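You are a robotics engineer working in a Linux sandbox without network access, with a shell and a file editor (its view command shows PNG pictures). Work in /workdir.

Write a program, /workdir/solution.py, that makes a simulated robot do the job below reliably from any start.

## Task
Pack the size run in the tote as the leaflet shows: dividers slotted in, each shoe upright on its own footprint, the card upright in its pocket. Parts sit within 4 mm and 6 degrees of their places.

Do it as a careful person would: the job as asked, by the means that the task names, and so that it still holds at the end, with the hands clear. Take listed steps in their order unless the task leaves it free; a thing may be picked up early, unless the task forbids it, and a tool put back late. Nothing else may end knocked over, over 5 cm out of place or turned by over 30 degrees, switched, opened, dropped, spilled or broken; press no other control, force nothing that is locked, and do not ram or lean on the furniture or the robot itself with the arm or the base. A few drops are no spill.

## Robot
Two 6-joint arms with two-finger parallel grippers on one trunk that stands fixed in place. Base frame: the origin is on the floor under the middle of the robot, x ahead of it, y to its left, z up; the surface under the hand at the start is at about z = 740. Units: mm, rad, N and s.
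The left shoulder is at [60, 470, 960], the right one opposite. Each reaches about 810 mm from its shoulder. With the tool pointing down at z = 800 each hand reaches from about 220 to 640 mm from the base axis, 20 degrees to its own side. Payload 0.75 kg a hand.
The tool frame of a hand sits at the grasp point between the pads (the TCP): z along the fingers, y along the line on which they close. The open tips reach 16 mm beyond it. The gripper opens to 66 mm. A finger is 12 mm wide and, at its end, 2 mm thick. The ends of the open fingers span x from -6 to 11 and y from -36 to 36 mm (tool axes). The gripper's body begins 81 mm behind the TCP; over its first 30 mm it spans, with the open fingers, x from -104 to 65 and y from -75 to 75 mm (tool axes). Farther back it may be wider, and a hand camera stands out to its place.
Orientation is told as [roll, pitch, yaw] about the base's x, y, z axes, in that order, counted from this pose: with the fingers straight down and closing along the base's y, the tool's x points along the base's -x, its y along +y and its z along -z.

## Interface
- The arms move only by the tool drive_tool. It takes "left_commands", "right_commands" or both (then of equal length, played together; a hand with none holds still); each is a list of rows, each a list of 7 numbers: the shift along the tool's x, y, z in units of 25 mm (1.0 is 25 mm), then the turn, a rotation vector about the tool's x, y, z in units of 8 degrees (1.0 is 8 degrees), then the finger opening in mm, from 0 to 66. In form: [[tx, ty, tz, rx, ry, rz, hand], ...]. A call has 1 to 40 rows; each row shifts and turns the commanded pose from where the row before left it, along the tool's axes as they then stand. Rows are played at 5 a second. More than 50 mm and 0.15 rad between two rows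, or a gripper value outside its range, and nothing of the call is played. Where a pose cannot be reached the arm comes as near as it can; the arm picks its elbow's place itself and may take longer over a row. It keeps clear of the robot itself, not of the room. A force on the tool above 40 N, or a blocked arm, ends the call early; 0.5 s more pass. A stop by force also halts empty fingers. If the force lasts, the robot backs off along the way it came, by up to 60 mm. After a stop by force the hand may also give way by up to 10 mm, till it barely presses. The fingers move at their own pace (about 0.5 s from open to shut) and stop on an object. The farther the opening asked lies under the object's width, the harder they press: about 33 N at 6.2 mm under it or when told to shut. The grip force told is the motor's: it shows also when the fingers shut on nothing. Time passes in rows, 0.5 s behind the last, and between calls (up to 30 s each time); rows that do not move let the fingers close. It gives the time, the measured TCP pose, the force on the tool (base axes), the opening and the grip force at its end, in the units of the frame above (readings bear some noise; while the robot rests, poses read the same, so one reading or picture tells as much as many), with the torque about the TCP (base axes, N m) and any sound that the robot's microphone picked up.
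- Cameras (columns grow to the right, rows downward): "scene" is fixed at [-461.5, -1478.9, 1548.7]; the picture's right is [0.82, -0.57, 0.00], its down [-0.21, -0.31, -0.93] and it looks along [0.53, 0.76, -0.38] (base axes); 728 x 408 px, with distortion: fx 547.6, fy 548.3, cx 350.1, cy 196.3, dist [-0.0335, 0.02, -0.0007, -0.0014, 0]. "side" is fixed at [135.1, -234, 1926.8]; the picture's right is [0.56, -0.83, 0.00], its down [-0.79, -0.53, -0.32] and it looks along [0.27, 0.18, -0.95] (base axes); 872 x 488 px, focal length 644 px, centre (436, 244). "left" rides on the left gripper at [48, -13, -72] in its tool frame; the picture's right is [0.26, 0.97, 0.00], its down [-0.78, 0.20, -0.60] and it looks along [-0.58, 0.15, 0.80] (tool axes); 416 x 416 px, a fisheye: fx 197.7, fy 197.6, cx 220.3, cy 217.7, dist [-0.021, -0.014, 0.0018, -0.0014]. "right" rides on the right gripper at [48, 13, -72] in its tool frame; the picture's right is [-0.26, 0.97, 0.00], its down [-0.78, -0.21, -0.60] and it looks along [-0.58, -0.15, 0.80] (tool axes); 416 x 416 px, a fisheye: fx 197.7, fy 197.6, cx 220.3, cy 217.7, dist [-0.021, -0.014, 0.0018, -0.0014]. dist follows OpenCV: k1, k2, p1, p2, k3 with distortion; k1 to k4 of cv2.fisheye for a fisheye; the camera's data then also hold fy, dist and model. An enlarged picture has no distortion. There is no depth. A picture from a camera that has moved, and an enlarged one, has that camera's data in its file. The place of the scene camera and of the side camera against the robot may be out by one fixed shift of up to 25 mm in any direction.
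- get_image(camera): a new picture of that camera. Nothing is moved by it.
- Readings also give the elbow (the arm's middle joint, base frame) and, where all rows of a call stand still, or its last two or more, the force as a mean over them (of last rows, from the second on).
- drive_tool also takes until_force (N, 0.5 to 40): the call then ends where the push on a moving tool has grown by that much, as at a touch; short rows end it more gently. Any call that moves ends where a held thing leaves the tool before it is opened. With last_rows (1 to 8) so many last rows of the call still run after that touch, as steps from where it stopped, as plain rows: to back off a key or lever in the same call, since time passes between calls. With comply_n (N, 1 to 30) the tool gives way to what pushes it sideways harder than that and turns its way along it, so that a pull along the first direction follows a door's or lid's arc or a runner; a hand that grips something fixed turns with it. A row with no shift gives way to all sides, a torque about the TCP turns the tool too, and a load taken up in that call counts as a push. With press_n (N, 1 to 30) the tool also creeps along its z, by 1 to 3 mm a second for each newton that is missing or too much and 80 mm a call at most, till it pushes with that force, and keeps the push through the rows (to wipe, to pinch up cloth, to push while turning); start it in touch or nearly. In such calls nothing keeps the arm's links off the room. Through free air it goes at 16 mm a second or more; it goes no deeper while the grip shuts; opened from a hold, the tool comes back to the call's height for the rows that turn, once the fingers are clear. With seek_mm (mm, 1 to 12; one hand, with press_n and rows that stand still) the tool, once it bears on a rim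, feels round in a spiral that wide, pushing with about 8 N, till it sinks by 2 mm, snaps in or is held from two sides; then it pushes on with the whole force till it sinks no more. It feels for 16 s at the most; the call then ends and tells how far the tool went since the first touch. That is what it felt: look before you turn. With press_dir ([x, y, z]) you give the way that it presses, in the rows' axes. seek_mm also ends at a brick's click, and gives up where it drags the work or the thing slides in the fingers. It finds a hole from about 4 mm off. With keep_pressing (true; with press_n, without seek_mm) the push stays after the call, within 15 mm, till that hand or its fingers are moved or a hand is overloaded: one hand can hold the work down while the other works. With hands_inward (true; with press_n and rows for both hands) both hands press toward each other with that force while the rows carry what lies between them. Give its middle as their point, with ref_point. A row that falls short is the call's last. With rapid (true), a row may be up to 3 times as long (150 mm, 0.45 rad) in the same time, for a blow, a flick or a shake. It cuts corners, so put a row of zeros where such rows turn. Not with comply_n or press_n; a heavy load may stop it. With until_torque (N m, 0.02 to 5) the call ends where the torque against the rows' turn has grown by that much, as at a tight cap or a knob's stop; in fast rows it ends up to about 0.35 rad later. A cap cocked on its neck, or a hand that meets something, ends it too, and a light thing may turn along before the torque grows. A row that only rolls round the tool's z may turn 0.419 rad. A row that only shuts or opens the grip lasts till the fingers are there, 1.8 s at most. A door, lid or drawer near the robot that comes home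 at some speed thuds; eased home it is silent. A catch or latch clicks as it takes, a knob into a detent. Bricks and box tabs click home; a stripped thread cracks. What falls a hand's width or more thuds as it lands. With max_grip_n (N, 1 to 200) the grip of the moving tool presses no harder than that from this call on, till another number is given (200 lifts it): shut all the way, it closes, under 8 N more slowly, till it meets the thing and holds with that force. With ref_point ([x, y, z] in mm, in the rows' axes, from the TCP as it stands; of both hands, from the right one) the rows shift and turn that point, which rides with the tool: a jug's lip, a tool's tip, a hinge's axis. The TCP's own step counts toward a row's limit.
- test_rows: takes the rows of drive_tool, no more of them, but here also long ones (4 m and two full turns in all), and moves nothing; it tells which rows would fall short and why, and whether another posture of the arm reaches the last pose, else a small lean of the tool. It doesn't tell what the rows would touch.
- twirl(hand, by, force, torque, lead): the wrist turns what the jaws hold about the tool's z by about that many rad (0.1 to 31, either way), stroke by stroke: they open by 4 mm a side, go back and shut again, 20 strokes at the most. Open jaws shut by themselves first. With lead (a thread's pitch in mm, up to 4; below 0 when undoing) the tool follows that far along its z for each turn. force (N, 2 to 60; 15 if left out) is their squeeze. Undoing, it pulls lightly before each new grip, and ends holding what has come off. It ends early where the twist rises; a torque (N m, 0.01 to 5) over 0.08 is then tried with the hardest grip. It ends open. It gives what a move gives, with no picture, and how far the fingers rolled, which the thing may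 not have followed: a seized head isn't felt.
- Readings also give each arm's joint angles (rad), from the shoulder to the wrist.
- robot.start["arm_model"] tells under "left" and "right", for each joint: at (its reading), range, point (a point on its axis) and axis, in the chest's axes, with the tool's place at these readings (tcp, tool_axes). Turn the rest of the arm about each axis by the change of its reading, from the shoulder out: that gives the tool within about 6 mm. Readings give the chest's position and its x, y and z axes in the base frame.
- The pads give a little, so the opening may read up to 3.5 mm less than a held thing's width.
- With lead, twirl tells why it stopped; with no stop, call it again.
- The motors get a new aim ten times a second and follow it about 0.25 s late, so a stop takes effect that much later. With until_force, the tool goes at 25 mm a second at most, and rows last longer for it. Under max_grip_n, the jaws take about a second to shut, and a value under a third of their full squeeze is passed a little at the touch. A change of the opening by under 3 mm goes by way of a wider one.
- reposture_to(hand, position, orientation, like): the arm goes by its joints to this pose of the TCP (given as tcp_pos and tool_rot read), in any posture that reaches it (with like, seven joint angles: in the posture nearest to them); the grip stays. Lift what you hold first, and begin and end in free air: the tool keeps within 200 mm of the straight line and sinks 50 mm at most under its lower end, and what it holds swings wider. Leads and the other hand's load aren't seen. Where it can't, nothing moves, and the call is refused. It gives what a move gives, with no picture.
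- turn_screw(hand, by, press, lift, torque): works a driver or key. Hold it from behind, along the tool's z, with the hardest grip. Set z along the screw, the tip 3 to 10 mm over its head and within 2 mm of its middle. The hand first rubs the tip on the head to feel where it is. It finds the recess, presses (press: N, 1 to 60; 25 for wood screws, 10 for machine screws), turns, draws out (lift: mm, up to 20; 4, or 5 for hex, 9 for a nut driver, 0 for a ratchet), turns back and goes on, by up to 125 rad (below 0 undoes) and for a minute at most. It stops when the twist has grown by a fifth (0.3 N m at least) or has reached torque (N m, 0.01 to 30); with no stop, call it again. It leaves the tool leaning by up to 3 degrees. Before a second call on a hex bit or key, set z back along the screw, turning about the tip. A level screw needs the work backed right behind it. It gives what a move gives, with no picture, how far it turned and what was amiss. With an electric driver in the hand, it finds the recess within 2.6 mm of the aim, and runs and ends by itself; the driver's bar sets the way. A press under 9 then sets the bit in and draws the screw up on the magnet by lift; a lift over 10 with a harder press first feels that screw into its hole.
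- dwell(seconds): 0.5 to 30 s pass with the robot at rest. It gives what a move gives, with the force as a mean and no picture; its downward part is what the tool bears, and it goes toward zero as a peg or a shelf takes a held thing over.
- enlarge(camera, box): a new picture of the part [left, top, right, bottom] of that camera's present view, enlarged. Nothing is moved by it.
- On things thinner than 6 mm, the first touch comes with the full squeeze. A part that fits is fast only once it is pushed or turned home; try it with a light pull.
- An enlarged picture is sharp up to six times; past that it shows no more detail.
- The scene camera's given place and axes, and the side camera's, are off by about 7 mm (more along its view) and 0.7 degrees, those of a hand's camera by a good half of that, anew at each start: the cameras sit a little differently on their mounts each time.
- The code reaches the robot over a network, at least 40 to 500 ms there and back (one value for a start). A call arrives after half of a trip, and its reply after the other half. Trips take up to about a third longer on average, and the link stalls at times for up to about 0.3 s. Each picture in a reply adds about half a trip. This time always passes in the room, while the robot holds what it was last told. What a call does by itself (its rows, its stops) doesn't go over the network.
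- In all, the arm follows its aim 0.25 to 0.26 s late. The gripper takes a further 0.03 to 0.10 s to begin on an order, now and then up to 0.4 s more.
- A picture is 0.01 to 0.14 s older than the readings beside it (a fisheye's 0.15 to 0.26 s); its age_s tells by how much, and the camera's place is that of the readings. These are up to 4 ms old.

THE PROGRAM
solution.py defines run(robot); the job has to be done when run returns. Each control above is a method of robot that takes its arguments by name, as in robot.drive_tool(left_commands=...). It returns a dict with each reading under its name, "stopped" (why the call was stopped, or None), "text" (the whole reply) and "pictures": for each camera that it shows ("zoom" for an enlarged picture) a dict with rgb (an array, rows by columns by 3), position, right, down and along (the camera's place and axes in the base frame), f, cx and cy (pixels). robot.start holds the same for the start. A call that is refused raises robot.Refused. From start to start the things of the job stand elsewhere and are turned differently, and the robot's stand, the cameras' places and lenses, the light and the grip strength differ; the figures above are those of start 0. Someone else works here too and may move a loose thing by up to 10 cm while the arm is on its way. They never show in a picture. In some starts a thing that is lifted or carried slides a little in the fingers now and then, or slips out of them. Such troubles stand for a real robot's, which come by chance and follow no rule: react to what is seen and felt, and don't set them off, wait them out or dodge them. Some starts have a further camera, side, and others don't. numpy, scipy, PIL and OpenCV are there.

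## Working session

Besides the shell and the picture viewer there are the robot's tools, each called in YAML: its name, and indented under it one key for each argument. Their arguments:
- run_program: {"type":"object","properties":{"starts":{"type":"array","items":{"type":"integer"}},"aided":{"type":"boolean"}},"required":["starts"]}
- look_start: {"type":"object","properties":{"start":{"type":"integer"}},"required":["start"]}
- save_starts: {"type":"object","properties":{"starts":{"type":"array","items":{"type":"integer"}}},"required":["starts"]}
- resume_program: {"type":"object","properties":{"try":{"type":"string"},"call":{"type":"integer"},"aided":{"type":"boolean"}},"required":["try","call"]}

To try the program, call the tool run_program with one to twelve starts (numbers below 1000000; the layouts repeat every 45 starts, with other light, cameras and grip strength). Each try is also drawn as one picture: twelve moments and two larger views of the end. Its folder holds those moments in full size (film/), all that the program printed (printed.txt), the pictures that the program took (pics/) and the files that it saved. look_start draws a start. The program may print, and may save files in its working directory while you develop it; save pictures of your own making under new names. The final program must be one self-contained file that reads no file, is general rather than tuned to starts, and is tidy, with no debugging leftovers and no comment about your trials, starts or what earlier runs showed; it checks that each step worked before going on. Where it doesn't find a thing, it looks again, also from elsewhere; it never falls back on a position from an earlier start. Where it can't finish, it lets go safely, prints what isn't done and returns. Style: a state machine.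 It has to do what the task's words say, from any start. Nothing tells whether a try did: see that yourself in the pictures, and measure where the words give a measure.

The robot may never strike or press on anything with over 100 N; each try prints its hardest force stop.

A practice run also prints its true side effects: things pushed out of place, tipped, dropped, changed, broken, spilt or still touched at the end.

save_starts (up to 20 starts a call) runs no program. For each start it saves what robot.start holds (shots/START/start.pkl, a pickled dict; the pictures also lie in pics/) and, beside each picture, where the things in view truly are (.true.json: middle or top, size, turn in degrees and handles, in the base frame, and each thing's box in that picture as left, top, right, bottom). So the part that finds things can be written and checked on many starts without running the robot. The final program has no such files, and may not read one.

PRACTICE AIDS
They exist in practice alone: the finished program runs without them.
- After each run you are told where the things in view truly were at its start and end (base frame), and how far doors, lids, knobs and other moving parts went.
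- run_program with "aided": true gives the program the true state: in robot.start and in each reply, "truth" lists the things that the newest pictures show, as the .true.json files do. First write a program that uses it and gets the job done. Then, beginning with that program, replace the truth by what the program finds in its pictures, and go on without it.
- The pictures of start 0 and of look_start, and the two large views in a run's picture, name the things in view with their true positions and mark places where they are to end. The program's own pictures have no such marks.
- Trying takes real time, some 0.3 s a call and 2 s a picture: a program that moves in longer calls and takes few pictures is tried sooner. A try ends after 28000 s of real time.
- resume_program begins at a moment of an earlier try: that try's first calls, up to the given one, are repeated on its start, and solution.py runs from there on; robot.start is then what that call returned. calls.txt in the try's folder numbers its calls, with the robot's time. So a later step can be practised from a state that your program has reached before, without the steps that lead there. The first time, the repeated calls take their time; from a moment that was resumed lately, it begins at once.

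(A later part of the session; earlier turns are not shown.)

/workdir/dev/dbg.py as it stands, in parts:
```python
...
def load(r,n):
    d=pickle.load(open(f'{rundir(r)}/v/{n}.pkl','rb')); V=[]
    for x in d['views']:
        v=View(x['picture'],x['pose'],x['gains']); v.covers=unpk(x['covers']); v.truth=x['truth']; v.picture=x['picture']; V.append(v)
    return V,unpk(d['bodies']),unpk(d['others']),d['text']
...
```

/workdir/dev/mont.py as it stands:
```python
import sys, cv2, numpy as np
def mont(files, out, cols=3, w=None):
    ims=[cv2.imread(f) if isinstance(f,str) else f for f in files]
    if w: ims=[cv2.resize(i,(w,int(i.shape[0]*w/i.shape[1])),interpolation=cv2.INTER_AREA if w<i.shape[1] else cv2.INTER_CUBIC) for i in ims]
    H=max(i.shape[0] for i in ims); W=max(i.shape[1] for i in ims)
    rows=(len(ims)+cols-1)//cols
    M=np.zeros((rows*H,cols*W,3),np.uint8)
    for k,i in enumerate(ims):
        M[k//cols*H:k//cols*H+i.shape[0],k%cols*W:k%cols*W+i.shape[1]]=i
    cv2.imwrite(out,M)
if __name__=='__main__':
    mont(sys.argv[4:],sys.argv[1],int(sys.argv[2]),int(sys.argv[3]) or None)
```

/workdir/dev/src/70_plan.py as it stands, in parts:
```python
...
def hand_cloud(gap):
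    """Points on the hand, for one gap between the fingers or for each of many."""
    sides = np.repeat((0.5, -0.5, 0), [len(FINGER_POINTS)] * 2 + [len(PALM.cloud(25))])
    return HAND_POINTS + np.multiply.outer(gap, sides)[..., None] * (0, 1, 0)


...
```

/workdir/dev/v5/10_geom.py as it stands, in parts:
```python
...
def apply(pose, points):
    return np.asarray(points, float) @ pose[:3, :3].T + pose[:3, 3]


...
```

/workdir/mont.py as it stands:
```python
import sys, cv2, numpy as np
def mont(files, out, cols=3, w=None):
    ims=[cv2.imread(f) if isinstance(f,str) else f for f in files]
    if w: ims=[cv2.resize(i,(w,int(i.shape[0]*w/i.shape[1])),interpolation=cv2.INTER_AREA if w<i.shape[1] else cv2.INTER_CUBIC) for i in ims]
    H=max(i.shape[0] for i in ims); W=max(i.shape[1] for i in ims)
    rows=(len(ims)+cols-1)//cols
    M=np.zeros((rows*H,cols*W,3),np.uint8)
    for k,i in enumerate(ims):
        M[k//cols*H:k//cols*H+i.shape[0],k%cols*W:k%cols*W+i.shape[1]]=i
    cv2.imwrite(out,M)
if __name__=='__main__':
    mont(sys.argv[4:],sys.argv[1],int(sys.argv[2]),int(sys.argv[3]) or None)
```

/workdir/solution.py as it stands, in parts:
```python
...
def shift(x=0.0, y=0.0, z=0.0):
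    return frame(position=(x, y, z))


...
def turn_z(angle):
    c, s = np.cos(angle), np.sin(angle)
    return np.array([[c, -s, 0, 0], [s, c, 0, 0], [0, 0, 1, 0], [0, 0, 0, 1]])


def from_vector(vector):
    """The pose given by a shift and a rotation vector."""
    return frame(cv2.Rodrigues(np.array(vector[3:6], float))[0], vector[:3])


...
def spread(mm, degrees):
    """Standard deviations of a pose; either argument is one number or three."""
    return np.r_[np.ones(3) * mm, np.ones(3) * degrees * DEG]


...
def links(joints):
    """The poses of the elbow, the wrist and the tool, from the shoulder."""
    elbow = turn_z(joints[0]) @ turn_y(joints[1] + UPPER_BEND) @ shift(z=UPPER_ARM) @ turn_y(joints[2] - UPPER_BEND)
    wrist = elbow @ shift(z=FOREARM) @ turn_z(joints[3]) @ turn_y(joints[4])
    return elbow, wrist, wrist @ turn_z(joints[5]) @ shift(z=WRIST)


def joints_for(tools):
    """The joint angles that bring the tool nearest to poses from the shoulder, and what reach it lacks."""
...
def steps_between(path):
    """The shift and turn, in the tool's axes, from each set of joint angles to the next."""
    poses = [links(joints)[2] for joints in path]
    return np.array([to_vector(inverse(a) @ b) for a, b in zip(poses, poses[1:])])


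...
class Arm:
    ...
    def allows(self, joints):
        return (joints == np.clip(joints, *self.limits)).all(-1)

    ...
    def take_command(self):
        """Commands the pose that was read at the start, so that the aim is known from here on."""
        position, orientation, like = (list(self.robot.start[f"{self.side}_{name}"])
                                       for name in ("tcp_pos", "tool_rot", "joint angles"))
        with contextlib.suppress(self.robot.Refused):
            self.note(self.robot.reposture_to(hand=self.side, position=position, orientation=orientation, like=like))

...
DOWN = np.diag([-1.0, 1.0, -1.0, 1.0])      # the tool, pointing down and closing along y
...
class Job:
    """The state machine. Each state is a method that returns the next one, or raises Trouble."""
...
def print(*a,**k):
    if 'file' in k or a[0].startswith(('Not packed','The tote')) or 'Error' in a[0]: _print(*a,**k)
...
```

```bash
cd /workdir; awk '$1>=128 && $1<=250' runs/037_start40/log.txt | grep -v "anchor\| tote" | cut -c1-170
```

```text
128 249s     lower 0 stray 0.7 lag 1.3 [ 0.8 -1.8  2.3] 23.9 
129 250s     lower 0 stray 0.3 lag -0.8 [0.7 0.3 2.6] 23.9 
130 252s   gap 1.8 3.0 3.0 
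131 254s == carry right divider 
133 260s == insert right divider 
137 265s   load right divider 0.9 110 [-2.87 -0.89  3.32  1.54 -0.39  0.02] est [ -3.  -80.3 123.8] 0.1 1.9 true [ -2.5 -79.  123. ] 0.0 1 [v42]
139 268s     lower 0 stray 2.4 lag -1.1 [ 0.6 -2.1  2.2] 1.8 
142 270s   load right divider 0.92 97 [-0.19  0.43  0.44  0.49  0.06  0.06] est [ -2.6 -82.1 112.3] -0.2 2.3 true [ -1.5 -81.  111. ] 0.0 3 [v43]
143 272s     lower 0 stray 0.8 lag -1.7 [-0.9  2.6  0.7] 1.8 
144 273s     lower 3 stray 1.5 lag -2.0 [-5.3  8.4  0.7] 1.8 
146 276s     settle 1.9 0.9 [ 1.1 -3.4  2.5] 
147 277s     settle 1.0 2.2 [-7.  13.1 -0.2] 
147 277s   end [ 1.4   1.01 67.88  1.42 -0.24 71.44] [-7.  13.1 -0.2] 
148 278s   flat [ 4.77  1.74 68.13  4.77  0.48 67.68] [ 0.4 -1.8  3.2] 
148 278s   level [ 0.4 -1.8  3.2] est [  4.1 -80.1 101.9] 0.1 0.9 true [  5.5 -79.  101. ] 0.0 1 
149 279s     settle 3.3 16.2 [ 5.8 -8.8 -3.1] 
150 280s     settle 1.7 16.6 [ 10.4 -16.4  -1.5] 
151 281s     lower 11 stray 1.6 lag 5.6 [  7.4 -12.2  -2.6] 1.8 
152 282s     lower 11 stray 1.0 lag -0.3 [-2.4  3.1  3.2] 1.9 
153 283s     lower 5 stray 1.4 lag 2.1 [ 0.5 -1.4  3.8] 1.8 
154 284s     lower 4 stray 0.9 lag 0.6 [ 1.  -2.3  4.4] 1.8 
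155 285s     lower 0 stray 1.8 lag -2.7 [-5.8 11.2  2.8] 1.8 
158 287s   load right divider 0.88 107 [ 0.84  0.11 -0.42 -0.7  -6.    0.28] est [ -0.2 -81.5  86.2] 0.1 5.3 true [  0.5 -80.   85. ] 0.0 6 [v44]
158 287s TROUBLE the right divider has not gone into its slots  
158 287s == recover right divider 
159 290s == carry right divider 
162 295s == insert right divider 
166 299s   load right divider 0.87 104 [-1.76  0.29 -0.14 -0.33 -0.37 -0.15] est [ -2.7 -81.1 115.5] 0.0 0.3 true [  0.5 -80.  115. ] 0.0 1 [v45]
168 302s     lower 5 stray 1.0 lag 1.6 [  8.8 -12.6  -1.4] 1.8 
169 304s     lower 0 stray 1.2 lag -0.2 [  8.5 -15.4  -2.4] 1.8 
172 305s   load right divider 0.87 97 [-0.58  0.07  1.29  0.08 -0.16 -0.01] est [ -3.7 -81.1 114.2] -0.4 2.0 true [ -0.5 -80.  113. ] 0.0 2 [v46]
173 308s     lower 0 stray 1.0 lag 4.2 [ 3.8 -5.9 -1.4] 1.8 
174 309s     lower 0 stray 1.4 lag -1.7 [  9.8 -15.9  -1.7] 1.8 
175 310s     settle 1.0 -3.2 [ 11.2 -16.2  -1.5] 
176 311s     lower 0 stray 0.5 lag 2.1 [ 10.3 -15.9  -1.4] 1.8 
177 312s     lower 0 stray 1.0 lag 0.0 [ 11.8 -16.9  -1. ] 1.8 
179 314s     settle 1.0 2.3 [0.  0.  1.6] 
179 314s   end [ 2.98  0.17 68.83  2.99  0.21 70.77] [0.  0.  1.6] 
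180 315s   flat [ 1.45  0.92 56.08  1.48  2.58 60.06] [-6.4  9.2  1.6] 
180 315s   level [-6.4  9.2  1.6] est [  1.4 -79.   92.1] -0.3 0.8 true [  5.5 -78.   94. ] 0.0 3 
181 316s     settle 1.1 7.7 [-0.5  1.8  2. ] 
182 317s     lower 4 stray 1.0 lag 2.0 [ 2.  -4.6  3.7] 1.8 
183 318s     lower 0 stray 0.9 lag 1.6 [ 2.3 -4.5  3.9] 1.8 
184 319s     lower 0 stray 1.3 lag 1.2 [ 1.6 -4.1  3.8] 1.8 
185 320s     lower 0 stray 1.5 lag -2.1 [-3.3  6.   3.5] 1.8 
188 322s   load right divider 0.92 101 [ 0.23 -0.01  1.77 -0.13 -5.74 -0.08] est [  1.6 -79.6  88.6] -0.2 4.8 true [  5.5 -79.   87. ] 0.0 5 [v47]
188 322s TROUBLE the right divider has not gone into its slots  
188 322s == recover right divider 
190 327s == carry right divider 
193 332s == insert right divider 
197 335s   load right divider 0.85 82 [ 2.21  0.79 -2.59 -0.2  -0.68  0.33] est [ -3.3 -74.3 115.8] 0.1 0.4 true [ -3.5 -74.  116. ] 0.0 1 [v48]
199 340s     lower 0 stray 9.0 lag -5.7 [-7.8 10.5 -0.8] 1.8 
202 341s   load right divider 0.84 83 [ 0.22 -0.08  0.15  0.15 -0.16 -0.02] est [ -6.  -72.8 107.6] -0.1 1.2 true [ -5.5 -72.  107. ] 0.0 1 [v49]
203 344s     settle 5.6 0.1 [ 0.   0.  -3.8] 
204 345s     settle 3.5 3.3 [-1.3  1.7  2.2] 
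205 346s     settle 6.4 -5.8 [-6.8 10.1 -1.3] 
206 347s     settle 4.2 1.7 [-3.3  3.6 -1.1] 
207 348s     settle 6.7 -9.4 [  9.9 -13.2  -2.3] 
209 350s     settle 7.1 -5.4 [  7.2 -12.2  -0.8] 
210 351s     settle 5.4 -5.1 [-9.5 10.7  1.1] 
210 351s   end [-2.38  1.99 61.03 -2.37  1.66 63.83] [-9.5 10.7  1.1] 
211 352s   flat [-1.68 -2.59 63.64 -1.62  0.29 58.16] [ 3.6 -9.1  7.3] 
211 352s   level [ 3.6 -9.1  7.3] est [ -2.7 -81.3  94.9] -0.5 1.5 true [ -3.5 -79.   89. ] 0.0 4 
212 353s     settle 3.4 10.3 [-6.7 10.8  0.8] 
213 354s     settle 4.3 8.5 [ 0.7 -2.2 -3.7] 
214 356s     settle 2.8 17.6 [  7.6 -11.7  -1.1] 
215 357s     settle 4.3 7.0 [-5.   6.6 -0.2] 
216 358s     settle 2.3 8.7 [-4.9  7.3  0.2] 
217 359s     lower 4 stray 1.1 lag 0.8 [  8.9 -12.9  -0.8] 1.8 
218 360s     lower 0 stray 1.2 lag -2.4 [ 3.7 -5.6  3.7] 1.9 
221 361s   load right divider 0.8 75 [ 2.32 -0.4  -1.03  0.6  10.73 -0.47] est [  0.4 -80.4  74. ] -0.8 9.8 true [ -1.5 -79.   73. ] -1.0 10 [v50]
221 361s TROUBLE the right divider has not gone into its slots  
221 361s == recover right divider 
222 366s == carry right divider 
225 370s == insert right divider 
229 375s   load right divider 0.89 102 [-0.59 -0.19  0.9   0.35  0.15  0.17] est [  0.6 -81.5 128. ] 0.4 0.2 true [ -0.5 -80.  127. ] 0.0 2 [v51]
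231 379s     lower 0 stray 3.6 lag -7.6 [-7.1 11.1 -0.9] 1.8 
234 381s   load right divider 0.91 96 [ 0.19  0.14 -1.07 -0.16  0.14 -0.  ] est [ -1.5 -77.4 104.2] 0.1 2.8 true [ -3.5 -76.  103. ] 0.0 3 [v52]
235 383s     settle 4.4 -10.8 [-7.6 11.   0.6] 
236 384s     settle 6.0 1.3 [  8.3 -13.6  -2.6] 
237 386s     settle 1.1 -6.0 [-0.9  0.7  1.3] 
238 387s     lower 0 stray 1.7 lag -3.0 [-0.7 -0.7  1.2] 1.8 
240 389s     settle 1.3 -2.6 [-3.6  4.3  1.8] 
241 390s     settle 1.7 -3.0 [-3.   4.5  1.1] 
241 390s   end [ 1.24 -1.1  61.56  1.29 -0.5  67.43] [-3.   4.5  1.1] 
242 391s   flat [ 1.64 -2.6  61.32  1.65 -1.01 62.68] [ 1.4 -4.7  2.3] 
242 391s   level [ 1.4 -4.7  2.3] est [  1.9 -82.5  96. ] -0.3 0.2 true [  0.5 -81.   94. ] 0.0 1 
243 392s     settle 0.7 10.6 [-6.9 10.4 -1.3] 
244 393s     lower 5 stray 1.0 lag 2.0 [-0.5  1.7  2.2] 1.8 
245 394s     lower 4 stray 1.2 lag 0.3 [ 1.3 -0.9  2.4] 1.8 
246 395s     lower 0 stray 0.9 lag 1.0 [ 1.1 -2.2  1.7] 1.8 
249 396s   load right divider 0.82 96 [ 0.13 -0.26 -0.81 -0.44  0.    0.01] est [  1.4 -81.   85.2] 0.0 0.8 true [  0.5 -80.   84. ] 0.0 2 [v53]
250 399s     lower 25 stray 1.3 lag 2.0 [ 1.4 -3.3  2.7] 1.8 
```

```bash
cd /workdir; cat dev/src/*.py | grep -v '^ *\(LOG\|SAVE\)(' > solution.py; cat >> solution.py <<'E'


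def run(robot):
    import pickle
    job = Job(robot); arm = job.bench.arms[0]; arm.take_command(); rng = np.random.default_rng(0); out = []
    here = links(arm.aim)[2]
    while len(out) < 900:
        r, a = rng.uniform(150, 330) if len(out) < 700 else rng.uniform(330, 560), rng.uniform(-1.4, 1.2)
        tool = shift(r * np.cos(a), r * np.sin(a), rng.choice([-190, -170, -150, -120, -80, 0, 80])) @ from_vector(np.r_[0, 0, 0, rng.normal(0, .35, 2), 0]) @ turn_z(rng.uniform(0, 7)) @ DOWN
        j, lack = joints_for(tool)
        if not arm.allows(j) or lack > 0 or not 130 < tool[0, 3] < 330: continue
        if len(out) >= 700 and tool[0, 3] > 230: continue
        rows = [row + [66.0] for row in (steps_between(np.linspace(arm.aim, j, 5)) / spread(25, 8)).tolist()]
        text = robot.test_rows(left_commands=rows)["text"]; out.append((tool, j, text))
    pickle.dump(out, open("probe.pkl", "wb"))
    print(*list({t[:200] for _, _, t in out})[:5], sep="\n")
E
cd dev; export OMP_NUM_THREADS=1 OPENBLAS_NUM_THREADS=1; nohup python3 dry.py dsv 0 1 42 > /tmp/v42.txt 2>&1 &
```

```text
(no output)
```

run_program:
  starts: [0]
  aided: true

```text
start 0: the program ran to its end; ended at 46 s after 901 calls; force stops 0; side effects: none; picture: runs/038_start0/film.png
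truly, at the start (base frame, mm): brown divider middle [550.0, 161.0, 776.0], turned -1.0 degrees; brown divider middle [551.0, 197.0, 776.0], turned -1.0 degrees; brown divider middle [551.0, 233.0, 776.0], turned -1.0 degrees; white divider middle [552.0, 269.0, 776.0], turned -1.0 degrees; pink shoe middle [430.0, -501.0, 771.0], turned -35.0 degrees; pink shoe middle [640.0, -279.0, 771.0], turned -97.0 degrees; yellow shoe middle [399.0, 451.0, 773.0], turned 15.0 degrees; yellow shoe middle [608.0, -471.0, 773.0], turned -95.0 degrees; green shoe middle [419.0, -276.0, 775.0], turned -86.0 degrees; green shoe middle [517.0, -376.0, 775.0], turned 84.0 degrees; red shoe middle [600.0, -579.0, 778.0], turned -98.0 degrees; red shoe middle [581.0, 424.0, 777.0], turned 162.0 degrees; size run card middle [310.0, 217.0, 776.0], turned -100.0 degrees; grooved tote middle [491.0, -50.0, 776.0], turned -90.0 degrees; shoe strap middle [426.0, -275.0, 793.0], turned to -0.0 degrees (shut 0.0, open 110.0); shoe strap middle [397.0, 459.0, 790.0], turned to -0.0 degrees (shut 0.0, open 110.0)
truly, at the end (base frame, mm): brown divider middle [550.0, 161.0, 776.0], turned -1.0 degrees; brown divider middle [551.0, 197.0, 776.0], turned -1.0 degrees; brown divider middle [551.0, 233.0, 776.0], turned -1.0 degrees; white divider middle [552.0, 269.0, 776.0], turned -1.0 degrees; pink shoe middle [430.0, -501.0, 771.0], turned -35.0 degrees; pink shoe middle [640.0, -279.0, 771.0], turned -97.0 degrees; yellow shoe middle [399.0, 451.0, 773.0], turned 15.0 degrees; yellow shoe middle [608.0, -471.0, 773.0], turned -95.0 degrees; green shoe middle [419.0, -276.0, 775.0], turned -86.0 degrees; green shoe middle [517.0, -376.0, 775.0], turned 84.0 degrees; red shoe middle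 [600.0, -579.0, 778.0], turned -98.0 degrees; red shoe middle [581.0, 424.0, 777.0], turned 162.0 degrees; size run card middle [310.0, 217.0, 776.0], turned -100.0 degrees; grooved tote middle [491.0, -50.0, 776.0], turned -90.0 degrees; shoe strap middle [426.0, -275.0, 793.0], turned to -0.0 degrees (shut 0.0, open 110.0); shoe strap middle [397.0, 459.0, 790.0], turned to -0.0 degrees (shut 0.0, open 110.0)
truly, parts that move: shoe strap turns from 0 (shut) to 110 (open) degrees: -0 at the start, -0 to -0 on the way, -0 at the end; shoe strap turns from 0 (shut) to 110 (open) degrees: -0 at the start, -0 to -0 on the way, -0 at the end
left hand would fall short: row 4 (row 4: the arm would meet the robot's body; short by 31.0 mm and 0.105 rad; no clear posture reaches the last pose from here)
left hand would fall short: row 4 (row 4: the arm would meet the robot's body; short by 23.0 mm and 0.052 rad; no clear posture reaches the last pose from here; it does with the tool turned by [-0.07,
left hand would fall short: row 4 (row 4: the arm would meet the robot's body; short by 16.0 mm and 0.07 rad; no clear posture reaches the last pose from here; it does with the tool turned by [-0.192,
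left hand would fall short: row 4 (row 4: the arm would meet the robot's body; short by 64.0 mm and 0.262 rad; no clear posture reaches the last pose from here)
left hand would fall short: row 4 (row 4: the arm would meet the robot's body; short by 45.0 mm and 0.209 rad; no clear posture reaches the last pose from here; it does with the tool turned by [0.017,
```

```bash
cd /workdir/dev; cat > t41.py <<'E'
from dbg import *
import re,collections
D=pickle.load(open('/workdir/runs/038_start0/probe.pkl','rb'))
print(collections.Counter(re.sub(r'[\d.]+','N',t)[:70] for _,_,t in D))
bad=np.array(['meet' in t for _,_,t in D]); P=np.array([apply(t,hand_cloud(66)) for t,_,_ in D]); J=np.array([j for _,j,_ in D])
R=np.hypot(P[...,0],P[...,1])
res=[]
for rad in range(90,171,10):
  for top in (-60,-30,0,30,60,100):
    for mx,mz in ((119,-132),(119,-122),(125,-122),(129,-117),(135,-110)):
        hit=((R<rad)&(P[...,2]<top)|(P[...,0]<mx)&(P[...,2]<mz)&(P[...,1]<165)).any(1)
        res.append(((bad&~hit).sum(),(hit&~bad).sum(),rad,top,mx,mz))
print(bad.sum()); print(*sorted(res,key=lambda r:3*r[0]+r[1])[:8],sep='\n')
hit=((R<130)&(P[...,2]<60)|(P[...,0]<119)&(P[...,2]<-132)&(P[...,1]<165)).any(1)
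for i in np.flatnonzero(bad&~hit)[:25]:
    d=np.hypot(np.maximum(P[i,:,0]-119,0),np.maximum(P[i,:,2]+132,0)); print(D[i][0][:3,3].round(),J[i,[2,4]],R[i].min().round(),P[i,R[i].argmin(),2].round(),'trunk',d.min().round(),hand_cloud(66)[d.argmin()].round(),re.findall('short by (.*?) mm',D[i][2]))
E
python3 t41.py; grep -v ^ahead /tmp/v42.txt | cut -c1-140 | tail -22
```

```text
Counter({'every row is in reach': 825, 'left hand would fall short: row N (row N: the arm would meet the robot': 73, 'left hand would fall short: row N, N (row N: the arm would meet the ot': 1, 'left hand would fall short: row N (row N: the arm would meet the other': 1})
75
(np.int64(4), np.int64(17), 90, -30, 119, -132)
(np.int64(4), np.int64(17), 100, -60, 119, -132)
(np.int64(3), np.int64(22), 100, -30, 119, -132)
(np.int64(6), np.int64(16), 90, -60, 119, -132)
(np.int64(4), np.int64(23), 90, 0, 119, -132)
(np.int64(4), np.int64(26), 90, 30, 119, -132)
(np.int64(3), np.int64(29), 100, 0, 119, -132)
(np.int64(4), np.int64(28), 110, -60, 119, -132)
[ 221. -453. -120.] [0.69 1.86] 465.0 -29.0 trunk 44.0 [-26. -60. -46.] ['24.0']
[ 184. -520.   80.] [0.86 1.49] 453.0 185.0 trunk 196.0 [  8. -34.  16.] ['113.0']
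[ 167. -493. -150.] [1.56 0.75] 418.0 -78.0 trunk 2.0 [ 28.  60. -46.] ['9.0']
```

```bash
cd /workdir; pkill -f dry.py; ls dev dev/src; wc -l dev/src/*; cat dev/build.sh; cat /tmp/d1.txt | tail -60
```

```text
dev:
L.sh
R.sh
armfit.py
ba0.py
ba1.py
base0.py
build.sh
dbg.py
dry.py
e1.py
e2.py
e3.py
ed.py
err.py
errs.pkl
ev.py
fin.py
foot.py
grip.py
log.py
marg.py
mont.py
rect.py
resume.txt
sag.py
shoedata.py
shoefit.py
shoewrite.py
show.py
sm.sh
src
t1.py
t10.py
t11.py
t12.py
t13.py
t14.py
t15.py
t16.py
t17.py
t18.py
t19.py
t2.py
t20.py
t21.py
t22.py
t23.py
t24.py
t25.py
t26.py
t27.py
t3.py
t30.py
t31.py
t32.py
t33.py
t34.py
t35.py
t36.py
t37.py
t38.py
t4.py
t40.py
t41.py
t5.py
t6.py
t7.py
t8.py
t9.py
tr.py
truecam.py
v1
v2
v3
v4
v5
x1.py
x2.py
x3.py
x_drop.py
x_exp.py
x_look.py
x_res.py

dev/src:
10_geom.py
20_mesh.py
30_parts.py
35_shoe.py
40_vision.py
50_arm.py
60_bench.py
70_plan.py
80_job.py
   112 dev/src/10_geom.py
    91 dev/src/20_mesh.py
    83 dev/src/30_parts.py
    65 dev/src/35_shoe.py
   399 dev/src/40_vision.py
   306 dev/src/50_arm.py
   262 dev/src/60_bench.py
   326 dev/src/70_plan.py
   457 dev/src/80_job.py
  2101 total
#!/bin/bash
# build.sh [extra.py] : development build with logging;  build.sh final : without LOG lines
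cd /workdir
if [ "$1" = final ]; then cat dev/src/*.py | grep -v '^ *\(LOG\|SAVE\)(' | sed -e :a -e '/^\n*$/{$d;N;ba' -e '}' > solution.py
else cat dev/src/*.py $1 dev/log.py > solution.py; fi
python3 -m py_compile solution.py && wc -l solution.py
43 0 legs 13 41s  
43 1 legs 13 39s  
42 0 legs 39 310s FAIL 
42 1 legs 16 61s  
41 0 legs 12 50s  
41 1 legs 13 76s  
40 0 legs 18 314s  
40 1 legs 17 342s  
39 0 legs 12 84s  
39 1 legs 14 88s  
38 0 legs 17 199s  
38 1 legs 16 162s  
37 0 legs 17 279s  
37 1 legs 17 183s  
36 0 legs 14 63s  
36 1 legs 14 79s  
35 0 legs 14 84s  
35 1 legs 14 63s  
34 0 legs 13 79s  
34 1 legs 12 42s  
33 0 legs 11 35s  
33 1 legs 11 36s  
32 0 legs 16 75s  
32 1 legs 15 79s  
31 0 legs 14 75s  
31 1 legs 14 72s  
```

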